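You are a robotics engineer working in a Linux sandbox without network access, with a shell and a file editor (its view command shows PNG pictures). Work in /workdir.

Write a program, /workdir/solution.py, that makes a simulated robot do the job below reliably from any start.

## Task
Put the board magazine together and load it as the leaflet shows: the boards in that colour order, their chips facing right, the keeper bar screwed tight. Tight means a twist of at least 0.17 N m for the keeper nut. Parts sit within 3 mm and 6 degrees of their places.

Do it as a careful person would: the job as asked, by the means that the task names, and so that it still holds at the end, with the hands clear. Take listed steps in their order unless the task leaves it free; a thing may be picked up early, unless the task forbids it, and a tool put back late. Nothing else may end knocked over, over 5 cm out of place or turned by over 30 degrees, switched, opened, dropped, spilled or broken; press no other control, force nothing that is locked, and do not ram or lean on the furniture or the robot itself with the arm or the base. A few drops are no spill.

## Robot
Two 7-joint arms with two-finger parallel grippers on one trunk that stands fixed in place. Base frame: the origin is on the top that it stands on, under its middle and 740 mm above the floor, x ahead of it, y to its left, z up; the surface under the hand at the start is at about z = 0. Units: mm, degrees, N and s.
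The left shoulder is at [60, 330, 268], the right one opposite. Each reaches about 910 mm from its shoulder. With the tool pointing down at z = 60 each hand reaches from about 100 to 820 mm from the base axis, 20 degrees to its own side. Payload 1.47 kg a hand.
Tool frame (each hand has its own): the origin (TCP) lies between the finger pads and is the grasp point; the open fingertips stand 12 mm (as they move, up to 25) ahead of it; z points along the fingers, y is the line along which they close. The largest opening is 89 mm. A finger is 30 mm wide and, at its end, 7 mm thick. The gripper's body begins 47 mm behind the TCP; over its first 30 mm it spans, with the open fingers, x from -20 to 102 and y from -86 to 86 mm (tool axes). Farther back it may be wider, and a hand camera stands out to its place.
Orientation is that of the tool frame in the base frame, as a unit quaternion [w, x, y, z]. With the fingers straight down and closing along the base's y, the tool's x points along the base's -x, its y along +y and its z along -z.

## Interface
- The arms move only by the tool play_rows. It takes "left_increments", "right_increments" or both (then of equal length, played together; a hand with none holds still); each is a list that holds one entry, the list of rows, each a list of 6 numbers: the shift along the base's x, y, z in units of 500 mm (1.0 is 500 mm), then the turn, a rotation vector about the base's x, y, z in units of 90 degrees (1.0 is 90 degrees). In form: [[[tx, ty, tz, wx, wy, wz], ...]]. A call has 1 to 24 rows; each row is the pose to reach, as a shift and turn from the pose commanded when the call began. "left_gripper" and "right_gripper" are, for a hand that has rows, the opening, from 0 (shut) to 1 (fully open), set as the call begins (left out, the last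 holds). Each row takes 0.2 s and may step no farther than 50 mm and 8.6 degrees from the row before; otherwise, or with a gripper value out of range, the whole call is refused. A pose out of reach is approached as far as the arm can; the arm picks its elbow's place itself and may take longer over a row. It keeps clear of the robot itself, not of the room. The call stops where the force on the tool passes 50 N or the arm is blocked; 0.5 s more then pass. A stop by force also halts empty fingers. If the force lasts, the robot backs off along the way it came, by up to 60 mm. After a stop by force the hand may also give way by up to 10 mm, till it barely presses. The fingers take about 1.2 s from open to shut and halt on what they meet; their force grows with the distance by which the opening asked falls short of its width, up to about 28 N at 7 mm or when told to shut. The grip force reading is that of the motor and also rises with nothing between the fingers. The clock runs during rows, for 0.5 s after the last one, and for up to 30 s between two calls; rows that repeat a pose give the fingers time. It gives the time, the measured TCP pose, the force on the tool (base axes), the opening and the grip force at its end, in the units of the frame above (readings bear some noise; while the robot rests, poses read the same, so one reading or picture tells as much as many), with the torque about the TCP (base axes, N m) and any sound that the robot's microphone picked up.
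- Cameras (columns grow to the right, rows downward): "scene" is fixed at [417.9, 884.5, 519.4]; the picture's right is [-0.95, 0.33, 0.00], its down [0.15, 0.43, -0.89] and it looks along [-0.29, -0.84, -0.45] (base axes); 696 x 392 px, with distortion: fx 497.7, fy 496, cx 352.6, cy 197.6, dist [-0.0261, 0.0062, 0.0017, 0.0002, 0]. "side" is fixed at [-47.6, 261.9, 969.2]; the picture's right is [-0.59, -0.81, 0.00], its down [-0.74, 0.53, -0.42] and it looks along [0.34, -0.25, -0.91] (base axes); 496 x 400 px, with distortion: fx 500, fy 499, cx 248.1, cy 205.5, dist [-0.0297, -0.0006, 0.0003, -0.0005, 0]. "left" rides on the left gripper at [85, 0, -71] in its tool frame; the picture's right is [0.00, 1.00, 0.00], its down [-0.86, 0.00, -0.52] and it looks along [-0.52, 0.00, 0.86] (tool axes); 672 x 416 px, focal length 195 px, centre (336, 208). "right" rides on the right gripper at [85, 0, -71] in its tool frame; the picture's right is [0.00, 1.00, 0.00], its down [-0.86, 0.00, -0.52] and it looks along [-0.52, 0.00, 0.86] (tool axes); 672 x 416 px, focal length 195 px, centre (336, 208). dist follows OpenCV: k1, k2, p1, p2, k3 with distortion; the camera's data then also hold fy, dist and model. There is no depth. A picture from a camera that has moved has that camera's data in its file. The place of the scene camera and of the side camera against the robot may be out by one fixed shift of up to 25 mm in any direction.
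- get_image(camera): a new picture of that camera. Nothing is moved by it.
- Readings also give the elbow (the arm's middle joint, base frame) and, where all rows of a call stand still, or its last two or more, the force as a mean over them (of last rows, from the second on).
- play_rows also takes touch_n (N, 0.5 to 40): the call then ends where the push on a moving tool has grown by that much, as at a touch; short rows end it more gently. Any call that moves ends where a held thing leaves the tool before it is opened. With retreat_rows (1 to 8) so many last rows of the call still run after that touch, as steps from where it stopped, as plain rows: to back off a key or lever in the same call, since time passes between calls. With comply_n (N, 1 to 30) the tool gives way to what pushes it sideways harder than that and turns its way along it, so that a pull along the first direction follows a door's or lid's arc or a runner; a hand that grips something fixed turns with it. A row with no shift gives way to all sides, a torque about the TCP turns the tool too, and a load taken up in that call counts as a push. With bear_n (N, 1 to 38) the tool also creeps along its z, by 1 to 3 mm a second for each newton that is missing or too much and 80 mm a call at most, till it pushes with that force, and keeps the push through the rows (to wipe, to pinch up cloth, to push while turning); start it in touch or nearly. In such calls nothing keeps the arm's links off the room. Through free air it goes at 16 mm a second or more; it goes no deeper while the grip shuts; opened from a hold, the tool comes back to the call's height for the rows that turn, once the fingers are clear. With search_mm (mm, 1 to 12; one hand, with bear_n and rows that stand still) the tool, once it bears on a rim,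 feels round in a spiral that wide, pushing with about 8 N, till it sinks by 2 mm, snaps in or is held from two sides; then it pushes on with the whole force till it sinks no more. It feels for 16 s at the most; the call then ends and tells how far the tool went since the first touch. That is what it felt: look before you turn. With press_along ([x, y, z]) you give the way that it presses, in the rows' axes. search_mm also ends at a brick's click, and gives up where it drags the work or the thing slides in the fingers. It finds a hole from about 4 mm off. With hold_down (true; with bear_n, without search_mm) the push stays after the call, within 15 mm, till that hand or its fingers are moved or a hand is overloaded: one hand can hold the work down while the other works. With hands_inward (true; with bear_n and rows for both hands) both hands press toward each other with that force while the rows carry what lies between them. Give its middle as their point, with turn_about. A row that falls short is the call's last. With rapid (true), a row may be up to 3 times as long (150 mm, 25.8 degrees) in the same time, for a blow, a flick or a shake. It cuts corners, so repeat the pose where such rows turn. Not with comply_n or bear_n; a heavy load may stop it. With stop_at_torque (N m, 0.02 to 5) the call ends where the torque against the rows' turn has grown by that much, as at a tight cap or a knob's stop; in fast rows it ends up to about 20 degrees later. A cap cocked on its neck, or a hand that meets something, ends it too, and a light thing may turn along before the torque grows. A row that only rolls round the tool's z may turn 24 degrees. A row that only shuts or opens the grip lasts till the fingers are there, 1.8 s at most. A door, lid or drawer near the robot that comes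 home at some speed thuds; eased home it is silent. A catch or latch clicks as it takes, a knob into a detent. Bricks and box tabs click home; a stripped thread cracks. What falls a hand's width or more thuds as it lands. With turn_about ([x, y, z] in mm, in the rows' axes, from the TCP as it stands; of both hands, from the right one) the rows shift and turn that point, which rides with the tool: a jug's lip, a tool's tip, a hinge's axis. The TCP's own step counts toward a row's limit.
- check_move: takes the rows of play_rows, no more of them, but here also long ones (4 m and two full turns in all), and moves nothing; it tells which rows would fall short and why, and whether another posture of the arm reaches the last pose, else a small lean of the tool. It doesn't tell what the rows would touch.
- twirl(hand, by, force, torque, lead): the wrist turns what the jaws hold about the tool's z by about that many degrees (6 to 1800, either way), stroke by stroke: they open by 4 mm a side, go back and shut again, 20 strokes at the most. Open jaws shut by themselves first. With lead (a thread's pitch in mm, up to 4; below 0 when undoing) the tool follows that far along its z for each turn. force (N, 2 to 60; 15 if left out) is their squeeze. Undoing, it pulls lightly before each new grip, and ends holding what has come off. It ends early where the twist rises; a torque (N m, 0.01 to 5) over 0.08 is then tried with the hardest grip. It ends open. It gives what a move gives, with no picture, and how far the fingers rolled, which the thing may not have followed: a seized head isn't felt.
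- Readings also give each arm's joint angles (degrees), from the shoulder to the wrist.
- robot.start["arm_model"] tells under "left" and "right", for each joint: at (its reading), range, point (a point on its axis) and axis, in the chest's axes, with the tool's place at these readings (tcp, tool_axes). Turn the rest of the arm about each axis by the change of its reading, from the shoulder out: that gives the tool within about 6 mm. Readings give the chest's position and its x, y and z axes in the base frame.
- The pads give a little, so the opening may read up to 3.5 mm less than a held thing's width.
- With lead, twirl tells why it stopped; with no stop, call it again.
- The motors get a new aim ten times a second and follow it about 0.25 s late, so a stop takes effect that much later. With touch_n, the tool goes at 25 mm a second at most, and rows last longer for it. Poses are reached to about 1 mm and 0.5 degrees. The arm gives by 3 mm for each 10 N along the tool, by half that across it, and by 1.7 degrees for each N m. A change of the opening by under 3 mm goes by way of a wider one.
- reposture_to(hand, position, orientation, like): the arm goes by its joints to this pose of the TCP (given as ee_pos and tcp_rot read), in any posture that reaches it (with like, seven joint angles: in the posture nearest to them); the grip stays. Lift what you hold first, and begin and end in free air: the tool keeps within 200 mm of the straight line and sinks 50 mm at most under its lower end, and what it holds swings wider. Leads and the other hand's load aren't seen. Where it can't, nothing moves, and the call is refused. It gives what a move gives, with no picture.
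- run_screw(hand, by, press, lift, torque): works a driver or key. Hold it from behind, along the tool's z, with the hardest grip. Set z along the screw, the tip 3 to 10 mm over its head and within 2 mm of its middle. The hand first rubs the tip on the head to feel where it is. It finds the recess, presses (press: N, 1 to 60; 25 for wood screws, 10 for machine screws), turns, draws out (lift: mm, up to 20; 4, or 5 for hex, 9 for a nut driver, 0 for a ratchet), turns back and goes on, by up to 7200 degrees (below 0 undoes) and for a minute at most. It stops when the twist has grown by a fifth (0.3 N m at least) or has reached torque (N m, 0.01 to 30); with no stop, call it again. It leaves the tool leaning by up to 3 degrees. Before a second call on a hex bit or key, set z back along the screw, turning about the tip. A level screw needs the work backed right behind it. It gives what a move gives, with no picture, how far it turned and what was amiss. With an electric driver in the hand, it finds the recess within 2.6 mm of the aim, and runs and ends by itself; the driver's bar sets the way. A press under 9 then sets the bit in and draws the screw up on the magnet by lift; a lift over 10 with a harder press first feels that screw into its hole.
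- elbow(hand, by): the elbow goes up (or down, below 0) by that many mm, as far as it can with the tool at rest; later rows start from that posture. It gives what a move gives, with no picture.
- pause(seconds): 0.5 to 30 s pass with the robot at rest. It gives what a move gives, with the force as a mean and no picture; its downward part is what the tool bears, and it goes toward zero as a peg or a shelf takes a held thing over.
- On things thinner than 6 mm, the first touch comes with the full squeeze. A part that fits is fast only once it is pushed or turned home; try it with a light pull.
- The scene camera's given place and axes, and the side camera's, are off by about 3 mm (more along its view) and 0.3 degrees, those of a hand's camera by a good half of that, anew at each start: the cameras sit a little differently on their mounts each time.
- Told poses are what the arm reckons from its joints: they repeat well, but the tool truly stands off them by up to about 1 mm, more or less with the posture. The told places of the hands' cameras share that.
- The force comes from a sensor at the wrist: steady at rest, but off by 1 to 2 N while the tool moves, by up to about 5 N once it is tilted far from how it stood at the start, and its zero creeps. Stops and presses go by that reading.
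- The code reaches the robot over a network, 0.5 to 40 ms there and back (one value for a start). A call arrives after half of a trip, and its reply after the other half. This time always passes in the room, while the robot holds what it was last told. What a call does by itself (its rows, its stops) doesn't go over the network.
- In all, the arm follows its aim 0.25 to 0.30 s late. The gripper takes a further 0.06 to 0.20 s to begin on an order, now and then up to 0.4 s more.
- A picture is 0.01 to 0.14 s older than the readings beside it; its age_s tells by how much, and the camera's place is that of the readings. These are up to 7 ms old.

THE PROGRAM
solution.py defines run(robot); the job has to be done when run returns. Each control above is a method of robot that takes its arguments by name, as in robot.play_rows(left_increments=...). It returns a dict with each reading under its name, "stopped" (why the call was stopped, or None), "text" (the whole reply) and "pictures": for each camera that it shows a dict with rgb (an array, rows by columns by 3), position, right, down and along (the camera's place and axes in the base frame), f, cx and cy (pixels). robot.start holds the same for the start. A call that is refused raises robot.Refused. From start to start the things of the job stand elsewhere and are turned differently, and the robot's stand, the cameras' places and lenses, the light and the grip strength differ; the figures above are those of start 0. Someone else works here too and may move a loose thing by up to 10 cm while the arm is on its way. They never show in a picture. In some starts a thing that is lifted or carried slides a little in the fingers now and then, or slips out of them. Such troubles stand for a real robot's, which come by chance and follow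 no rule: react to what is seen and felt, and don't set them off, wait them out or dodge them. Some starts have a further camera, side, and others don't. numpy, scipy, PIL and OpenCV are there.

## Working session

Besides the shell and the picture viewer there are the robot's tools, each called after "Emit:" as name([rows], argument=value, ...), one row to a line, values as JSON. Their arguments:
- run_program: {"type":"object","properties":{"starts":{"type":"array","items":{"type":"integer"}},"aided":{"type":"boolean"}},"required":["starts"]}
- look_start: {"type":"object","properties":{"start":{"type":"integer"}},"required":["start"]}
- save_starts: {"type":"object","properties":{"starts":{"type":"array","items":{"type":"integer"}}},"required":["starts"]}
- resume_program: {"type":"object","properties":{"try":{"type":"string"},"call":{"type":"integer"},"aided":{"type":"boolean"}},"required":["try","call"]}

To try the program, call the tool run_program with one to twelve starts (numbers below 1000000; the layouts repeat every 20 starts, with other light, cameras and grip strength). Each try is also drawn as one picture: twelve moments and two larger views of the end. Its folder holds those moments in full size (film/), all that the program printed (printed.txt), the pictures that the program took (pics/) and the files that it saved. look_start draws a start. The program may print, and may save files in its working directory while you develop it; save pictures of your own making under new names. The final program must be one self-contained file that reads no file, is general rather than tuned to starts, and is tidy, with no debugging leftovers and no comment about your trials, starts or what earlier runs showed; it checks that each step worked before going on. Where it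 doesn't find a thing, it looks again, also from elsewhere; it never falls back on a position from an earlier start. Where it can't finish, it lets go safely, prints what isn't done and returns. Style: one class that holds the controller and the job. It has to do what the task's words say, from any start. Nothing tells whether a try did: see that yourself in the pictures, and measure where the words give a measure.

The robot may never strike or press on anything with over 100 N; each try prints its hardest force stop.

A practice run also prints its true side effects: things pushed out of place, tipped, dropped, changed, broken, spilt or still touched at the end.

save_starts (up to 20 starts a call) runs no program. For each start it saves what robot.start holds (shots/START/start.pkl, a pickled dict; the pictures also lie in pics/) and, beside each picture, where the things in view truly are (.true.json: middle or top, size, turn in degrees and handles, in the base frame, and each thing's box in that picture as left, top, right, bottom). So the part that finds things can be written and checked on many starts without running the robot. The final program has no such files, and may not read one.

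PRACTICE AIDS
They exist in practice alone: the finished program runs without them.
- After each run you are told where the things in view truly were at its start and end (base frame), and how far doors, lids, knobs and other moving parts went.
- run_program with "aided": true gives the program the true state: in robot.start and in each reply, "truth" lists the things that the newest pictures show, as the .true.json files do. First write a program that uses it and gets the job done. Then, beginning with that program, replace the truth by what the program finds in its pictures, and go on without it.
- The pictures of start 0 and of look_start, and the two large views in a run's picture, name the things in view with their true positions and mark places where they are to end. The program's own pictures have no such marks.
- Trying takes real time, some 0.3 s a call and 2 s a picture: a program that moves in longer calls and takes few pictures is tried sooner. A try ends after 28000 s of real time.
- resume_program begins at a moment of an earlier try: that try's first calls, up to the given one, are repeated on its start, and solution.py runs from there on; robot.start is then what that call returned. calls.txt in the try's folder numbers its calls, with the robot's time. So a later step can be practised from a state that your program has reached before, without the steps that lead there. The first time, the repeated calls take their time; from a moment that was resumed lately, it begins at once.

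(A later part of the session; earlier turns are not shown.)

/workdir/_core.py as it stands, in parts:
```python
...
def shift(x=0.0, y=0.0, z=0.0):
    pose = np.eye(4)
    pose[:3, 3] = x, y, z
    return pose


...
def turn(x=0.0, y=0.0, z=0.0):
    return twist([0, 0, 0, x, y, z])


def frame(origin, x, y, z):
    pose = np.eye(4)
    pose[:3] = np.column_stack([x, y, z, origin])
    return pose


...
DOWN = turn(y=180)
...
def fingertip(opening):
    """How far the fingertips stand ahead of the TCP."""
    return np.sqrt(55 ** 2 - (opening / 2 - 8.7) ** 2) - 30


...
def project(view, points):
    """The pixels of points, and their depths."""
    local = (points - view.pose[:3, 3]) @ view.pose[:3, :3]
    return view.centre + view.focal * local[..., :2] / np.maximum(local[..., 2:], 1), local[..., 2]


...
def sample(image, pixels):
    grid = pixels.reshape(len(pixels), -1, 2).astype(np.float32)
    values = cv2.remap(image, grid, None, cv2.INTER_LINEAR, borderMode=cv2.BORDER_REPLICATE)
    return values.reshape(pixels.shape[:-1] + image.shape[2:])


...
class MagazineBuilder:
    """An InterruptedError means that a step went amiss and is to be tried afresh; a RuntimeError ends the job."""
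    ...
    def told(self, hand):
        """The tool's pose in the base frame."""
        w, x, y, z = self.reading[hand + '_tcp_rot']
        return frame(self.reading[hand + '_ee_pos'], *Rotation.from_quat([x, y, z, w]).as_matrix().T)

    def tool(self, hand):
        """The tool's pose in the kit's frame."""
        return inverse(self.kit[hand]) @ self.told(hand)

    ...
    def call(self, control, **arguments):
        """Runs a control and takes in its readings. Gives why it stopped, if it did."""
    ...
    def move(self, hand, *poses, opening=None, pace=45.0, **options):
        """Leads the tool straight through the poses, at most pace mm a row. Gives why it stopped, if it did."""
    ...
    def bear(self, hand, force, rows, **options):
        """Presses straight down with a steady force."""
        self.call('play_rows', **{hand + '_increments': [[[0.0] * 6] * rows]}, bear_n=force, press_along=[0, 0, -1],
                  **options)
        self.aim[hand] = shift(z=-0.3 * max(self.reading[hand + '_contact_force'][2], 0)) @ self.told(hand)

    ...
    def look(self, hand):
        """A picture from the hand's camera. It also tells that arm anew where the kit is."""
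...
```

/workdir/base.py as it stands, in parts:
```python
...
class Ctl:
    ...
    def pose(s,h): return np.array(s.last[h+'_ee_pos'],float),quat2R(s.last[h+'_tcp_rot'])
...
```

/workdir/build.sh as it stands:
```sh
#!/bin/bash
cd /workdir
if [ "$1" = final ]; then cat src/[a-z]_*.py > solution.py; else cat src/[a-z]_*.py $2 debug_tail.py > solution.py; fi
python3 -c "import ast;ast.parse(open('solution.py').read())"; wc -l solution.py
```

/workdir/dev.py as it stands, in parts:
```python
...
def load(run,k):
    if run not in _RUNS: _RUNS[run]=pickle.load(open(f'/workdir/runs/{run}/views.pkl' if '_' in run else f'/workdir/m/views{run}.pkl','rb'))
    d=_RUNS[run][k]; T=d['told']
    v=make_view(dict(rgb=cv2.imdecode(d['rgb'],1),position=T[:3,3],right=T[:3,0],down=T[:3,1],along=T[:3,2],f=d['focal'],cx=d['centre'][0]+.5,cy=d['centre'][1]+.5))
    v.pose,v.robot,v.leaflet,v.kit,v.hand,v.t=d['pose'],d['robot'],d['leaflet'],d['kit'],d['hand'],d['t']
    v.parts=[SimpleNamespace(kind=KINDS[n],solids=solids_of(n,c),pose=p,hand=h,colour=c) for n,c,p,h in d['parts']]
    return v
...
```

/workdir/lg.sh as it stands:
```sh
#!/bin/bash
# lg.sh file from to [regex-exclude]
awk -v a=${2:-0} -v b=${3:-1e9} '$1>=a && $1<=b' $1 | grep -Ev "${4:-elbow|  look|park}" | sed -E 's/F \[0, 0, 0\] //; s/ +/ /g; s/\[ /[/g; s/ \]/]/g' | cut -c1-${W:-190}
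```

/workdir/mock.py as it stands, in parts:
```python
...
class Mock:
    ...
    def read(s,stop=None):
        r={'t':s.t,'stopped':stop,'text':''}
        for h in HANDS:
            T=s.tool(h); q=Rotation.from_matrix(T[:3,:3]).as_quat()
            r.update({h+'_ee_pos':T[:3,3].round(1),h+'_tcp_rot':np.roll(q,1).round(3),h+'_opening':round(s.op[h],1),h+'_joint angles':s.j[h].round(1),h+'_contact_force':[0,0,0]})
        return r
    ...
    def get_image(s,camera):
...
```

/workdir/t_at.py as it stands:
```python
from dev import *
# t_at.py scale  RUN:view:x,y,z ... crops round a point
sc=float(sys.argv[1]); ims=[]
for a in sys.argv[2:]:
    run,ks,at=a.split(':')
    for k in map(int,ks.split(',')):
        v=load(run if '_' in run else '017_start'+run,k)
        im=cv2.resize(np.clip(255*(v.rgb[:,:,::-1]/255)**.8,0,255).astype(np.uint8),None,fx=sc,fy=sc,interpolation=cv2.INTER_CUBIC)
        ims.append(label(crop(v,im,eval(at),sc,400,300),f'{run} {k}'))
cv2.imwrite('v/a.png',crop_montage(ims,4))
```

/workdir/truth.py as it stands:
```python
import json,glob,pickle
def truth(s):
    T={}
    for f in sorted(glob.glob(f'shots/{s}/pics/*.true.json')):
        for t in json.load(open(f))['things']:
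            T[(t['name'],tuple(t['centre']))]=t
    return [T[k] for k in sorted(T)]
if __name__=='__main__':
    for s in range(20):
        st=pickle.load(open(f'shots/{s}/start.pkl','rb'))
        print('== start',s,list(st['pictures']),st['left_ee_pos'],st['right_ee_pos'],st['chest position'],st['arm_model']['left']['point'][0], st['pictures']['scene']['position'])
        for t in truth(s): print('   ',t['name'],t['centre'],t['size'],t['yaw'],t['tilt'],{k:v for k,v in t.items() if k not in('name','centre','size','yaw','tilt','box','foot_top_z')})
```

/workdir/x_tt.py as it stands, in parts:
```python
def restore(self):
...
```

View /workdir/v/a.png

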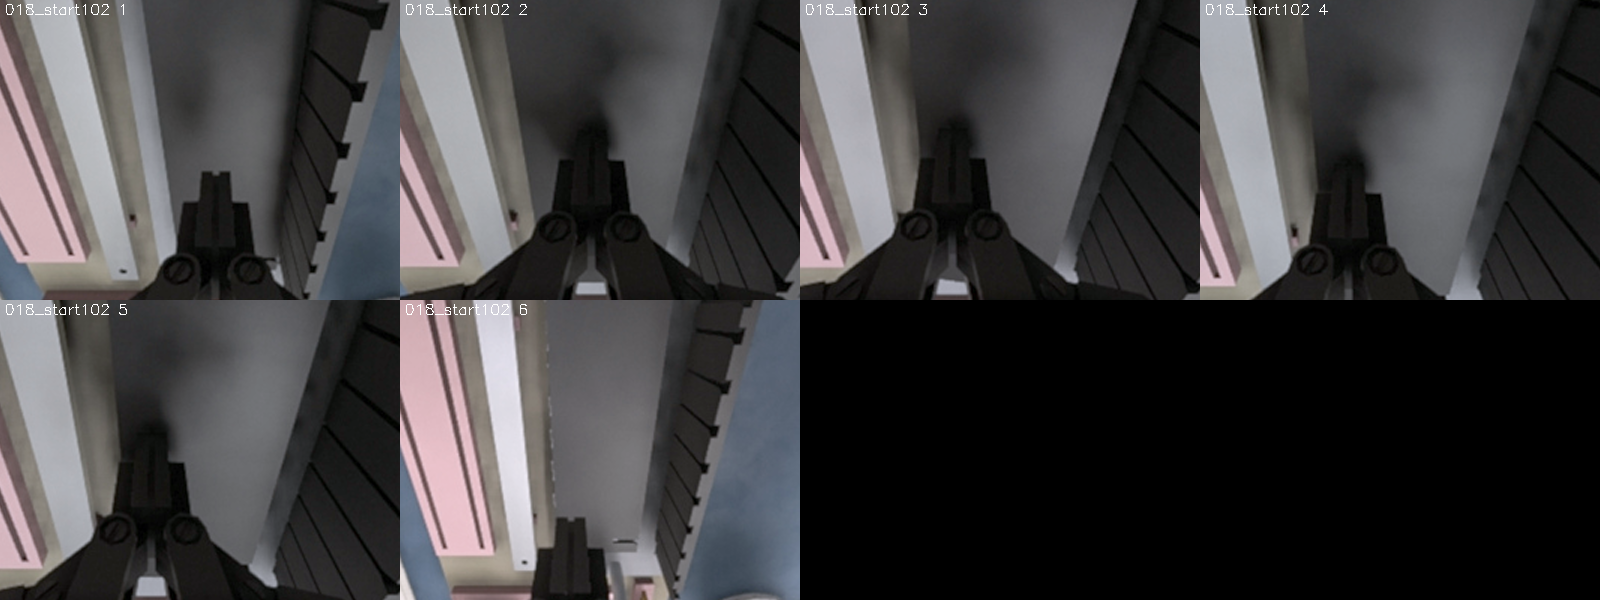

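```bash
cd /workdir && cat > x_t.py <<'EOF'


def _job(self):
    restore(self); h = 'right'; it = self.walls[1]
    it.pose = frame((19, -7, 32), *it.pose[:3, :3].T)
    def where():
        r = self.robot.get_image(camera=h)
        return [np.round(t['centre'], 1) for t in r['truth'] if 'wall' in t['name'] and t['centre'][2] < 45], self.told(h)[:3, 3]
    self.look(h)
    for force, opening, tilt, n in ((5, 0, 0, 5), (2, 0, 0, 5), (10, 0, 0, 5), (5, 25, 0, 5), (5, 0, 15, 5), (5, 0, 0, 15)):
        top = shift(15, -7, 35) @ turn(z=90) @ DOWN @ turn(y=tilt) @ shift(z=-fingertip(opening))
        self.move(h, shift(z=20) @ top, opening=opening)
        self.move(h, shift(z=-10) @ top, pace=3, touch_n=5)
        self.bear(h, force, 4)
        print(force, opening, tilt, n, where())
        for d in ((15, 0), (-15, 0)):
            rows = [[d[0] / 500 * k / n, d[1] / 500 * k / n, 0, 0, 0, 0] for k in range(1, n + 1)]
            self.call('play_rows', **{h + '_increments': [rows]}, bear_n=force, press_along=[0, 0, -1])
            print('   ', where(), self.reading[h + '_contact_force'])
        self.aim[h] = self.told(h)
        self.move(h, shift(z=20) @ self.tool(h))
MagazineBuilder.do_job = _job
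EOF
cat x_state.py x_t.py > x_tt.py; ./build.sh dev x_tt.py; tail -3 runs/018_start102/calls.txt
```

```text
1797 solution.py
96 223.1 s get_image
97 224.6 s play_rows
98 224.6 s get_image
```

Emit:
resume_program(try="018_start102", call=97, aided=true)

```text
start 102: the program crashed; ended at 251 s after 28 calls; force stops 0; side effects: none; picture: runs/019_start102/film.png
truly, at the start (base frame, mm): grooved wall middle [394.0, 70.0, 44.0], turned -90.0 degrees; grooved wall middle [366.0, 70.0, 44.0], turned 90.0 degrees; green finished board middle [360.0, 346.0, 52.0], turned 0.0 degrees; green finished board middle [280.0, -134.0, 52.0], turned 0.0 degrees; blue finished board middle [360.0, -214.0, 52.0], turned 0.0 degrees; red finished board middle [280.0, 266.0, 52.0], turned 0.0 degrees; green finished board middle [280.0, -214.0, 52.0], turned 0.0 degrees; blue finished board middle [280.0, 346.0, 52.0], turned 0.0 degrees; blue finished board middle [360.0, 266.0, 52.0], turned 0.0 degrees; red finished board middle [360.0, -134.0, 52.0], turned 0.0 degrees; end plate middle [198.0, 295.0, 30.0], turned -90.0 degrees; end plate middle [198.0, -155.0, 30.0], turned -90.0 degrees; keeper bar middle [322.0, 70.0, 20.0], turned -90.0 degrees; keeper nut middle [463.0, 398.0, 7.0], turned 125.0 degrees; keeper nut middle [396.0, -268.0, 15.0], turned -56.0 degrees; board magazine leaflet middle [550.0, 98.0, 133.0], turned -93.0 degrees
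truly, at the end (base frame, mm): grooved wall middle [237.0, 64.0, 32.0], turned -90.0 degrees; grooved wall middle [197.0, 70.0, 50.0], turned 90.0 degrees; green finished board middle [360.0, 345.0, 52.0], turned 0.0 degrees; green finished board middle [280.0, -135.0, 52.0], turned 0.0 degrees; blue finished board middle [360.0, -215.0, 52.0], turned 0.0 degrees; red finished board middle [280.0, 265.0, 52.0], turned 0.0 degrees; green finished board middle [280.0, -215.0, 52.0], turned 0.0 degrees; blue finished board middle [280.0, 345.0, 52.0], turned 0.0 degrees; blue finished board middle [360.0, 265.0, 52.0], turned 0.0 degrees; red finished board middle [360.0, -135.0, 52.0], turned 0.0 degrees; end plate middle [198.0, 295.0, 30.0], turned -90.0 degrees; end plate middle [198.0, -155.0, 30.0], turned -90.0 degrees; keeper bar middle [322.0, 70.0, 20.0], turned -90.0 degrees; keeper nut middle [463.0, 398.0, 7.0], turned 125.0 degrees; keeper nut middle [396.0, -268.0, 15.0], turned -56.0 degrees; magazine base middle [234.0, 70.0, 72.0], turned -90.0 degrees
5 0 0 5 ([array([253.,  63.,  32.])], array([250. ,  66. ,  59.9]))
    ([array([254.,  64.,  32.])], array([264.5,  65.6,  60. ])) [-2.3, -0.9, 4.0]
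    ([array([242.,  64.,  32.])], array([251.6,  65.6,  60. ])) [1.8, -0.4, 4.6]
2 0 0 5 ([array([241.,  64.,  32.])], array([249.8,  65.5,  60.3]))
    ([array([250.,  64.,  32.])], array([265.3,  64.2,  60. ])) [-0.3, -0.4, 0.9]
    ([array([237.,  64.,  32.])], array([250. ,  65.2,  59.9])) [1.3, -0.4, 2.8]
10 0 0 5 ([array([237.,  65.,  32.])], array([250.2,  65.8,  60.1]))
    ([array([251.,  67.,  32.])], array([264.1,  67.3,  60. ])) [-3.2, -0.9, 10.1]
    ([array([240.,  67.,  32.])], array([253.1,  67.6,  59.9])) [3.3, -0.2, 9.7]
Traceback (most recent call last):
  File "solution.py", line 1771, in run
    try: b.do_job()
         ~~~~~~~~^^
  File "solution.py", line 1709, in _job
    self.move(h, shift(z=20) @ self.tool(h))
    ~~~~~~~~~^^^^^^^^^^^^^^^^^^^^^^^^^^^^^^^
  File "solution.py", line 1792, in _move
    try: return _mvi(self, hand, *poses, **k)
                ~~~~^^^^^^^^^^^^^^^^^^^^^^^^^
  File "solution.py", line 937, in move
    raise self.setback(f'the {hand} arm did not get there: {stop or "it fell short"}')
InterruptedError: the right arm did not get there: it fell short
```

```bash
cd /workdir && cat > x_t.py <<'EOF'


def _job(self):
    restore(self); h = 'right'; it = self.walls[1]
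    it.pose = frame((19, -7, 32), *it.pose[:3, :3].T)
    def where():
        r = self.robot.get_image(camera=h)
        return [(np.round(t['centre'], 1), t['yaw']) for t in r['truth'] if 'wall' in t['name'] and t['centre'][2] < 45], self.told(h)[:3, 3]
    self.look(h)
    for force, opening, tilt, n, x, yaw in ((4, 0, 0, 5, -4, 180), (4, 25, 0, 5, 0, 180), (8, 0, 0, 5, 0, 180)):
        top = shift(x, -7, 35) @ turn(z=yaw) @ DOWN @ turn(y=tilt) @ shift(z=-fingertip(opening))
        self.move(h, shift(z=100) @ top, opening=opening)
        self.move(h, shift(z=10) @ top, opening=opening)
        self.move(h, shift(z=-10) @ top, pace=3, touch_n=5)
        self.bear(h, force, 4)
        print(force, opening, tilt, n, where())
        for d in ((20, 0), (-20, 0)):
            rows = [[d[0] / 500 * k / n, d[1] / 500 * k / n, 0, 0, 0, 0] for k in range(1, n + 1)]
            self.call('play_rows', **{h + '_increments': [rows]}, bear_n=force, press_along=[0, 0, -1])
            print('   ', where(), self.reading[h + '_contact_force'])
        self.bear(h, 2, 2)
        self.move(h, shift(z=20) @ self.tool(h))
MagazineBuilder.do_job = _job
EOF
cat x_state.py x_t.py > x_tt.py; ./build.sh dev x_tt.py; W=200 ./lg.sh runs/019_start102/log.txt 0 300 "zzz" | tail -5
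```

```text
1798 solution.py
 245.6 1 r play_ {'touch_n': 5} [15.6 -6.6 60.] F [0.0, -0.3, 1.0] op 0.0 [50, 11, 14, 135, -5, 34, 158] stopped in row 9 (right hand): the force on the tool changed by as much as was asked; the comma
 247.0 1 r play_ {'bear_n': 10} [15.7 -6.2 59.9] F [-1.1, -2.7, 10.4] op 0.0 [50, 11, 14, 135, -5, 34, 158] 
 248.5 1 r play_ {'bear_n': 10} [29.6 -4.6 59.8] F [-3.2, -0.9, 10.1] op 0.0 [49, 12, 13, 134, -5, 34, 157] 
 250.1 1 r play_ {'bear_n': 10} [18.6 -4.3 59.7] F [3.3, -0.2, 9.7] op 0.0 [50, 11, 14, 135, -6, 34, 158] 
 251.0 1 !! move the right arm did not get there: it fell short goal [18.6 -4.3 79.7 -126.7 126.9 -0.5] at [15.1 -7.6 73.8 -127.1 127.2 -0.1] [50. 9. 14. 135. -4. 36. 157.] [29. -35. 0. 78. 1. 72. -1.
```

Emit:
resume_program(try="018_start102", call=97, aided=true)

```text
start 102: the program ran to its end; ended at 258 s after 34 calls; force stops 0; side effects: none; picture: runs/020_start102/film.png
truly, at the start (base frame, mm): grooved wall middle [394.0, 70.0, 44.0], turned -90.0 degrees; grooved wall middle [366.0, 70.0, 44.0], turned 90.0 degrees; green finished board middle [360.0, 346.0, 52.0], turned 0.0 degrees; green finished board middle [280.0, -134.0, 52.0], turned 0.0 degrees; blue finished board middle [360.0, -214.0, 52.0], turned 0.0 degrees; red finished board middle [280.0, 266.0, 52.0], turned 0.0 degrees; green finished board middle [280.0, -214.0, 52.0], turned 0.0 degrees; blue finished board middle [280.0, 346.0, 52.0], turned 0.0 degrees; blue finished board middle [360.0, 266.0, 52.0], turned 0.0 degrees; red finished board middle [360.0, -134.0, 52.0], turned 0.0 degrees; end plate middle [198.0, 295.0, 30.0], turned -90.0 degrees; end plate middle [198.0, -155.0, 30.0], turned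 -90.0 degrees; keeper bar middle [322.0, 70.0, 20.0], turned -90.0 degrees; keeper nut middle [463.0, 398.0, 7.0], turned 125.0 degrees; keeper nut middle [396.0, -268.0, 15.0], turned -56.0 degrees; board magazine leaflet middle [550.0, 98.0, 133.0], turned -93.0 degrees
truly, at the end (base frame, mm): grooved wall middle [238.0, 66.0, 32.0], turned -91.0 degrees; grooved wall middle [197.0, 70.0, 50.0], turned 90.0 degrees; green finished board middle [360.0, 345.0, 52.0], turned 0.0 degrees; green finished board middle [280.0, -135.0, 52.0], turned 0.0 degrees; blue finished board middle [360.0, -215.0, 52.0], turned 0.0 degrees; red finished board middle [280.0, 265.0, 52.0], turned 0.0 degrees; green finished board middle [280.0, -215.0, 52.0], turned 0.0 degrees; blue finished board middle [280.0, 345.0, 52.0], turned 0.0 degrees; blue finished board middle [360.0, 265.0, 52.0], turned 0.0 degrees; red finished board middle [360.0, -135.0, 52.0], turned 0.0 degrees; end plate middle [198.0, 295.0, 30.0], turned -90.0 degrees; end plate middle [198.0, -155.0, 30.0], turned -90.0 degrees; keeper bar middle [322.0, 70.0, 20.0], turned -90.0 degrees; keeper nut middle [463.0, 398.0, 7.0], turned 125.0 degrees; keeper nut middle [396.0, -268.0, 15.0], turned -56.0 degrees; magazine base middle [234.0, 70.0, 72.0], turned -90.0 degrees
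4 0 0 5 ([(array([254.,  63.,  32.]), -90.0)], array([230.7,  65.5,  60. ]))
    ([(array([254.,  63.,  32.]), -90.0)], array([250.4,  65.4,  60.1])) [-2.1, 0.2, 3.6]
    ([(array([237.,  63.,  32.]), -90.0)], array([232.2,  64.7,  60. ])) [1.5, -0.3, 2.7]
4 25 0 5 ([(array([237.,  64.,  32.]), -90.0)], array([235.1,  65.8,  61. ]))
    ([(array([254.,  64.,  32.]), -90.0)], array([253.8,  65.6,  60.9])) [-2.1, -0.5, 5.4]
    ([(array([238.,  64.,  32.]), -91.0)], array([235.6,  65.2,  61.1])) [1.7, -0.3, 2.8]
8 0 0 5 ([(array([238.,  66.,  32.]), -91.0)], array([235. ,  65.8,  60.1]))
    ([(array([254.,  67.,  32.]), -90.0)], array([252. ,  66.9,  60.2])) [-5.0, -0.9, 9.5]
    ([(array([238.,  67.,  32.]), -91.0)], array([236.1,  66.7,  59.9])) [0.5, 0.3, 7.5]
```

```bash
cd /workdir && python3 - <<'EOF'
s=open('x_t.py').read()
s=s.replace("((4, 0, 0, 5, -4, 180), (4, 25, 0, 5, 0, 180), (8, 0, 0, 5, 0, 180))","((2, 25, 0, 1, 0, 180), (4, 25, 0, 1, 0, 180), (8, 25, 0, 1, 0, 180), (1, 25, 0, 3, 0, 180))").replace("((20, 0), (-20, 0))","((-12, 0), (35, 0), (-30, 0))").replace("shift(x, -7, 35)","shift(x+10, -7, 35)")
open('x_t.py','w').write(s)
EOF
cat x_state.py x_t.py > x_tt.py; ./build.sh dev x_tt.py
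```

```text
1798 solution.py
```

Emit:
resume_program(try="018_start102", call=97, aided=true)

```text
start 102: the program ran to its end; ended at 266 s after 53 calls; force stops 0; side effects: none; picture: runs/021_start102/film.png
truly, at the start (base frame, mm): grooved wall middle [394.0, 70.0, 44.0], turned -90.0 degrees; grooved wall middle [366.0, 70.0, 44.0], turned 90.0 degrees; green finished board middle [360.0, 346.0, 52.0], turned 0.0 degrees; green finished board middle [280.0, -134.0, 52.0], turned 0.0 degrees; blue finished board middle [360.0, -214.0, 52.0], turned 0.0 degrees; red finished board middle [280.0, 266.0, 52.0], turned 0.0 degrees; green finished board middle [280.0, -214.0, 52.0], turned 0.0 degrees; blue finished board middle [280.0, 346.0, 52.0], turned 0.0 degrees; blue finished board middle [360.0, 266.0, 52.0], turned 0.0 degrees; red finished board middle [360.0, -134.0, 52.0], turned 0.0 degrees; end plate middle [198.0, 295.0, 30.0], turned -90.0 degrees; end plate middle [198.0, -155.0, 30.0], turned -90.0 degrees; keeper bar middle [322.0, 70.0, 20.0], turned -90.0 degrees; keeper nut middle [463.0, 398.0, 7.0], turned 125.0 degrees; keeper nut middle [396.0, -268.0, 15.0], turned -56.0 degrees; board magazine leaflet middle [550.0, 98.0, 133.0], turned -93.0 degrees
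truly, at the end (base frame, mm): grooved wall middle [238.0, 69.0, 32.0], turned -89.0 degrees; grooved wall middle [197.0, 70.0, 50.0], turned 90.0 degrees; green finished board middle [360.0, 345.0, 52.0], turned 0.0 degrees; green finished board middle [280.0, -135.0, 52.0], turned 0.0 degrees; blue finished board middle [360.0, -215.0, 52.0], turned 0.0 degrees; red finished board middle [280.0, 265.0, 52.0], turned 0.0 degrees; green finished board middle [280.0, -215.0, 52.0], turned 0.0 degrees; blue finished board middle [280.0, 345.0, 52.0], turned 0.0 degrees; blue finished board middle [360.0, 265.0, 52.0], turned 0.0 degrees; red finished board middle [360.0, -135.0, 52.0], turned 0.0 degrees; end plate middle [198.0, 295.0, 30.0], turned -90.0 degrees; end plate middle [198.0, -155.0, 30.0], turned -90.0 degrees; keeper bar middle [322.0, 70.0, 20.0], turned -90.0 degrees; keeper nut middle [463.0, 398.0, 7.0], turned 125.0 degrees; keeper nut middle [396.0, -268.0, 15.0], turned -56.0 degrees; magazine base middle [234.0, 70.0, 72.0], turned -90.0 degrees
2 25 0 1 ([(array([254.,  64.,  32.]), -90.0)], array([244.6,  65.2,  60.7]))
    ([(array([250.,  64.,  32.]), -90.0)], array([232.9,  64.9,  61. ])) [0.0, -0.2, 0.3]
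    ([(array([265.,  65.,  32.]), -92.0)], array([268.1,  64.9,  60.7])) [-1.0, -1.4, 4.0]
    ([(array([237.,  66.,  32.]), -90.0)], array([237.5,  64.6,  60.9])) [0.7, -0.1, 1.0]
4 25 0 1 ([(array([237.,  66.,  32.]), -90.0)], array([244.7,  65.3,  60.8]))
    ([(array([237.,  66.,  32.]), -90.0)], array([233.3,  65.6,  61.1])) [1.9, -0.1, 3.8]
    ([(array([267.,  67.,  32.]), -91.0)], array([266.8,  65.5,  60.8])) [-1.6, -1.1, 5.8]
    ([(array([248.,  67.,  32.]), -93.0)], array([237.1,  65.3,  60.8])) [-0.1, 0.1, 3.5]
8 25 0 1 ([(array([249.,  67.,  32.]), -93.0)], array([244.6,  65.7,  60.8]))
    ([(array([241.,  70.,  32.]), -93.0)], array([234.2,  66.2,  60.9])) [2.0, 0.2, 5.8]
    ([(array([266.,  69.,  32.]), -89.0)], array([268.3,  66.1,  60.9])) [-0.4, -1.6, 9.1]
    ([(array([239.,  70.,  32.]), -91.0)], array([240. ,  66.7,  61.1])) [2.5, 0.3, 7.7]
1 25 0 3 ([(array([237.,  69.,  32.]), -90.0)], array([244.5,  66. ,  61. ]))
    ([(array([237.,  69.,  32.]), -90.0)], array([232.1,  65. ,  60.7])) [-0.1, -0.1, 0.0]
    ([(array([256.,  68.,  32.]), -90.0)], array([268.2,  65.2,  61. ])) [-0.3, -0.7, 2.6]
    ([(array([237.,  69.,  32.]), -89.0)], array([237.4,  65.1,  60.8])) [0.5, 0.0, 0.9]
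```

```bash
cd /workdir; ls runs/017_start103 | head -20; cat lg.sh; python3 - <<'EOF'
import glob,re
for f in sorted(glob.glob('runs/01[567]_start*/log.txt')):
    L=open(f).read().split('\n'); cur=None; out=[]
    for i,l in enumerate(L):
        w=l.split()
        if len(w)<3: continue
        if w[2]=='LOCATE': cur=[w[3],[],[]]
        elif cur and w[2]=='look': cur[1].append(int(w[3]))
        elif cur and cur[1] and (w[2]=='likeliest'): cur[2].append((cur[1][0],cur[1][-1])); cur[1]=[]
        elif cur and (w[2]=='locate' or w[2]=='!!' and 'nowhere' in l):
            nxt=[x for x in L[i+1:] if '!!' in x or 'HOME' in x][:1]
            m=re.search(r'\[.*\]',l)
            out.append(f"{cur[0]} {cur[2]} {[round(float(x)) for x in m.group(0)[1:-1].split()] if m else 'LOST'} {' '.join(nxt[0].split()[2:9]) if nxt and 'HOME' not in nxt[0] else ''}".replace(', ',',')); cur=None
    if out: print(f.split('/')[1], ' | '.join(out))
EOF
```

```text
calls.txt
film
film.png
log.txt
pics
printed.txt
solution.py
views.pkl
#!/bin/bash
# lg.sh file from to [regex-exclude]
awk -v a=${2:-0} -v b=${3:-1e9} '$1>=a && $1<=b' $1 | grep -Ev "${4:-elbow|  look|park}" | sed -E 's/F \[0, 0, 0\] //; s/ +/ /g; s/\[ /[/g; s/ \]/]/g' | cut -c1-${W:-190}
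015_start44 wall0 [(8,10),(11,13),(14,19),(20,25)] LOST 
015_start47 wall0 [(8,10),(11,13),(14,19),(20,25)] LOST 
015_start48 board8 [(67,69)] [0,78,72,3,0,0] 
015_start51 wall1 [(15,17)] [84,-1,35,99,-99,-44] !! install the wall lies where no
015_start56 wall0 [(8,10),(11,16),(17,22)] LOST 
016_start60 wall1 [(15,17)] [162,0,44,2,-2,-90]  | board6 [(75,77),(78,80)] [26,248,28,89,-1,-1]  | nut14 [(112,114)] [-179,330,10,4,4,153] !! call the keeper nut slipped out | nut14 [(116,118)] [-148,336,9,-20,1,-151]  | nut13 [(131,133)] [-135,-124,10,14,11,30] 
016_start62 bar12 [(94,96)] [79,2,20,-5,6,-91]  | nut13 [(104,106)] [230,328,12,-2,3,2]  | nut14 [(117,119)] [163,-338,15,-166,70,-1] !! take the fingers did not get | nut14 [(121,123)] [163,-338,16,-165,61,12] !! take the fingers did not get | nut14 [(125,127)] [158,-338,17,7,-8,86] 
016_start64 nut13 [(98,100)] [-70,370,11,-29,-12,-17] !! take the fingers did not get | nut13 [(106,108)] [60,471,12,-18,-5,-75] !! take the fingers did not get | nut13 [(110,112)] [56,464,11,-11,-2,-40]  | nut14 [(123,125)] [-166,-338,10,-3,-5,43] 
016_start66 board5 [(83,85)] [0,-55,72,0,0,0]  | bar12 [(94,96)] [81,0,20,1,1,90]  | bar12 [(104,106)] [61,-470,4,0,-4,180]  | nut14 [(116,118)] [251,255,13,-3,-10,-15]  | nut13 [(129,131)] [-110,-332,10,0,-8,110] !! call the keeper nut slipped out | nut13 [(133,135)] [6,-163,19,8,0,-36]  | nut13 [(145,147)] [2,-110,137,-21,-23,-41] 
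016_start69 plate3 [(31,33)] [-36,-225,30,0,0,90]  | nut13 [(104,106)] [-113,80,8,-3,3,-52] !! take the right hand has no | nut14 [(117,119)] [-58,-355,17,10,5,160] 
016_start72 nut14 [(100,102)] [-54,395,12,-5,-8,-34]  | nut13 [(113,115)] [-16,-349,17,-1,12,81] 
016_start74 board11 [(43,45),(46,48)] [124,-183,23,-104,1,0] !! take the board is not where | board11 [(50,52)] [59,-484,2,-87,1,1] !! take the board is not where | nut14 [(115,117)] [8,343,17,-4,34,19]  | nut13 [(130,132)] [-80,-364,11,-4,-8,142] 
016_start75 nut13 [(100,102)] [174,161,17,4,-4,81]  | nut14 [(113,115)] [87,-370,10,4,57,-162] 
017_start100 wall0 [(8,10),(11,13)] [40,5,26,64,-72,-68] !! hand_over the wall has to be | plate2 [(34,36),(37,39)] [-69,209,10,78,-79,-62]  | board10 [(62,64),(65,67)] [59,-276,27,90,0,0]  | board4 [(107,109),(110,112)] [122,-91,24,-51,-84,92]  | bar12 [(124,126),(127,129)] [82,0,20,-3,3,-90]  | nut14 [(137,139)] [-179,330,10,0,0,-10]  | nut13 [(150,152)] [-134,-124,10,0,0,0] !! travel dropped on purpose | nut13 [(154,156),(157,159)] [-134,-125,10,0,0,1] 
017_start101 plate2 [(22,24)] [-36,225,30,0,0,90]  | plate3 [(33,35),(36,38)] [-33,-206,21,71,-65,-66]  | board6 [(85,87),(88,90)] [168,73,27,77,79,66]  | bar12 [(116,118),(119,121)] [97,-19,20,-2,1,-86] !! take the fingers did not get | bar12 [(123,125)] [97,-19,20,0,0,-86] !! take the fingers did not get | bar12 [(127,129)] [97,-19,20,1,-1,-86] !! take the fingers did not get | bar12 [(131,133)] [97,-18,20,-3,3,-86] !! take the fingers did not get | bar12 [(135,137)] [97,-19,20,2,-1,-86] !! take the fingers did not get | bar12 [(139,141)] [97,-19,20,-1,1,-86] !! take the fingers did not get | bar12 [(143,145)] [86,-20,20,-2,3,-86]  | nut14 [(153,155)] [-200,87,10,0,0,2]  | nut13 [(166,168)] [-82,-368,10,0,0,-1] !! travel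 dropped on purpose | nut13 [(170,172),(173,175)] [-10,-263,21,147,61,77] !! install the keeper nut lies where
017_start102 wall1 [(15,17),(18,20)] [-5,-1,28,67,-69,-67] !! install the wall lies where no
017_start103 wall0 [(9,11),(12,14),(15,20),(21,26)] LOST 
017_start104 plate3 [(29,31),(32,34)] [-14,-226,23,68,70,71]  | plate3 [(36,38)] [59,-450,3,-69,69,-70]  | board5 [(92,94),(95,100),(101,103)] [7,-57,115,2,11,0]  | bar12 [(119,121),(122,124),(125,130),(131,133)] [66,4,9,0,1,-90]  | nut13 [(134,136)] [-70,370,12,1,-68,-165]  | nut14 [(147,149)] [-165,-338,11,0,0,2] 
017_start105 wall0 [(9,11),(12,17),(18,23)] LOST 
017_start106 plate3 [(30,32),(33,35)] [7,-109,77,56,-4,165]  | board11 [(54,56),(57,59)] [130,-162,22,72,-1,-1]  | board6 [(92,94),(95,97)] [128,22,26,69,69,70] !! move the right arm did not | board6 [(99,101),(102,104)] [139,45,23,-62,-70,77]  | nut14 [(138,140)] [250,254,9,0,0,1]  | nut13 [(153,155)] [-111,-331,10,0,0,-4] !! travel dropped on purpose | nut13 [(161,163)] [-112,-332,10,0,0,-3] 
017_start107 wall0 [(9,11),(12,14)] [93,0,26,-70,-70,69] !! install the wall lies where no
017_start108 wall0 [(8,10),(11,13)] [150,-6,57,23,22,88] !! install the wall lies where no
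017_start109 plate3 [(29,31),(32,34)] [0,-99,86,0,0,-1]  | plate3 [(35,37)] [0,-100,86,0,0,0]  | board5 [(88,90),(91,96),(97,102)] LOST 
017_start111 wall1 [(17,19),(20,22)] [162,0,44,2,-2,-90]  | plate2 [(31,33),(34,36)] [0,95,65,1,0,0]  | plate3 [(48,50)] [0,-94,79,0,0,180]  | plate3 [(58,60)] [1,-94,78,0,-2,-180]  | plate3 [(68,70)] [1,-94,79,0,0,0]  | plate3 [(80,82)] [0,-94,80,0,180,0] !! take the fingers did not get | plate3 [(84,86)] [-2,-93,78,1,180,-1] !! take the fingers did not get | board8 [(110,112),(113,115)] [97,-98,31,81,67,54]  | board5 [(141,143),(144,149),(150,155)] LOST 
017_start115 wall1 [(15,17),(18,20)] [82,4,24,73,70,70] !! install the wall lies where no
```

```bash
cd /workdir && python3 t_at.py 1.3 103:9,10,12,13:34,7,32 105:9,10,11,12:7,0,32 107:12,13:95,0,28 115:18,19:81,4,29
```

```text
(no output)
```

View /workdir/v/a.png

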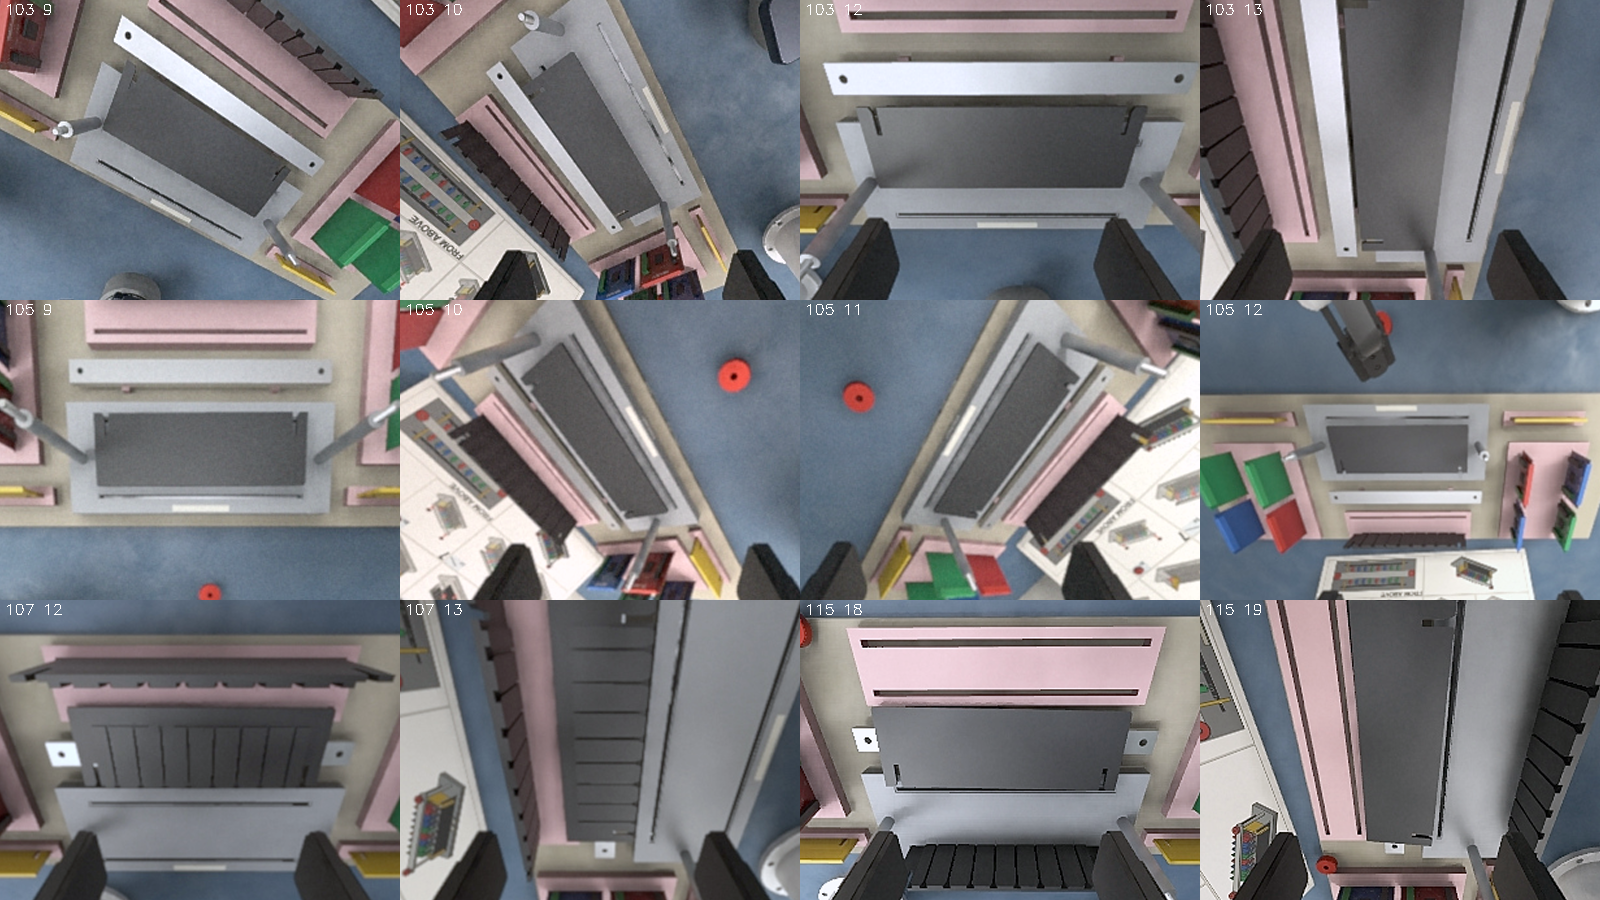

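```bash
cd /workdir && python3 t_at.py 2 111:141,142,143,144:-126,4,4 109:88,89,90,91:202,12,55; python3 - <<'EOF'
from dev import *
for run,ks,at in (('017_start111',(141,142,143,144,147),(-126,4,4)),('017_start103',(9,12,13),(34,7,35)),('017_start105',(9,10,12),(7,0,35)),('017_start107',(12,13),(95,0,31))):
    for k in ks:
        v=load(run,k); at=np.array(at,float)
        g=np.array([(x,y,0) for x in range(-25,26,5) for y in range(-25,26,5)])
        f=lambda c: np.percentile(sample(v.tint,project(v,c+g)[0]),[15,50,85],0).T.round(2).tolist()
        print(run[-3:],k,f(at),'bg',f(at+(0,110,0)) if at[0]<0 else f(np.array((-20,0,28.))))
EOF
```

```text
111 141 [[1.84, 1.92, 1.98], [-0.32, -0.22, -0.05], [-0.47, -0.35, -0.05]] bg [[1.97, 2.03, 2.08], [-0.17, -0.15, -0.14], [-0.23, -0.21, -0.2]]
111 142 [[1.88, 1.95, 1.99], [-0.27, -0.18, -0.04], [-0.43, -0.34, -0.02]] bg [[1.72, 1.75, 2.04], [-0.11, 0.02, 0.06], [-0.16, 0.01, 0.11]]
111 143 [[1.86, 1.95, 2.0], [-0.21, -0.15, -0.03], [-0.41, -0.32, 0.0]] bg [[2.0, 2.05, 2.07], [-0.13, -0.12, -0.1], [-0.19, -0.18, -0.17]]
111 144 [[1.88, 1.95, 1.98], [-0.23, -0.19, -0.07], [-0.43, -0.35, -0.03]] bg [[1.93, 1.99, 2.04], [-0.14, -0.12, -0.11], [-0.2, -0.18, -0.16]]
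111 147 [[2.0, 2.08, 2.12], [-0.18, -0.11, -0.04], [-0.37, -0.23, -0.02]] bg [[2.02, 2.08, 2.12], [-0.14, -0.13, -0.12], [-0.21, -0.19, -0.18]]
103 9 [[1.9, 1.92, 1.93], [-0.04, -0.02, -0.0], [-0.06, -0.05, -0.04]] bg [[1.9, 2.12, 2.14], [-0.04, -0.03, -0.02], [-0.07, -0.05, -0.04]]
103 12 [[1.87, 1.9, 1.94], [-0.03, -0.01, 0.0], [-0.04, -0.03, -0.03]] bg [[1.88, 2.09, 2.12], [-0.04, -0.03, -0.01], [-0.07, -0.05, -0.03]]
103 13 [[1.94, 1.97, 2.0], [0.01, 0.02, 0.03], [-0.02, -0.01, 0.01]] bg [[2.01, 2.15, 2.17], [-0.0, 0.0, 0.02], [-0.04, -0.03, -0.02]]
105 9 [[1.96, 1.98, 2.0], [-0.03, -0.02, 0.0], [-0.04, -0.04, -0.02]] bg [[1.99, 2.01, 2.21], [-0.03, -0.02, -0.0], [-0.05, -0.04, -0.03]]
105 10 [[1.91, 1.93, 1.94], [0.01, 0.03, 0.04], [-0.0, 0.01, 0.03]] bg [[1.92, 1.94, 2.1], [0.01, 0.03, 0.04], [-0.01, 0.01, 0.02]]
105 12 [[1.94, 1.95, 1.97], [-0.0, 0.0, 0.01], [-0.03, -0.03, -0.01]] bg [[1.94, 1.95, 2.1], [-0.01, -0.0, 0.01], [-0.03, -0.03, -0.01]]
107 12 [[1.77, 1.81, 1.85], [-0.01, -0.01, 0.01], [-0.04, -0.03, -0.01]] bg [[1.96, 2.07, 2.08], [-0.03, -0.03, -0.02], [-0.08, -0.07, -0.05]]
107 13 [[1.81, 1.87, 1.9], [-0.01, -0.0, 0.01], [-0.02, -0.01, -0.0]] bg [[2.01, 2.08, 2.11], [-0.02, -0.01, -0.01], [-0.04, -0.03, -0.03]]
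```

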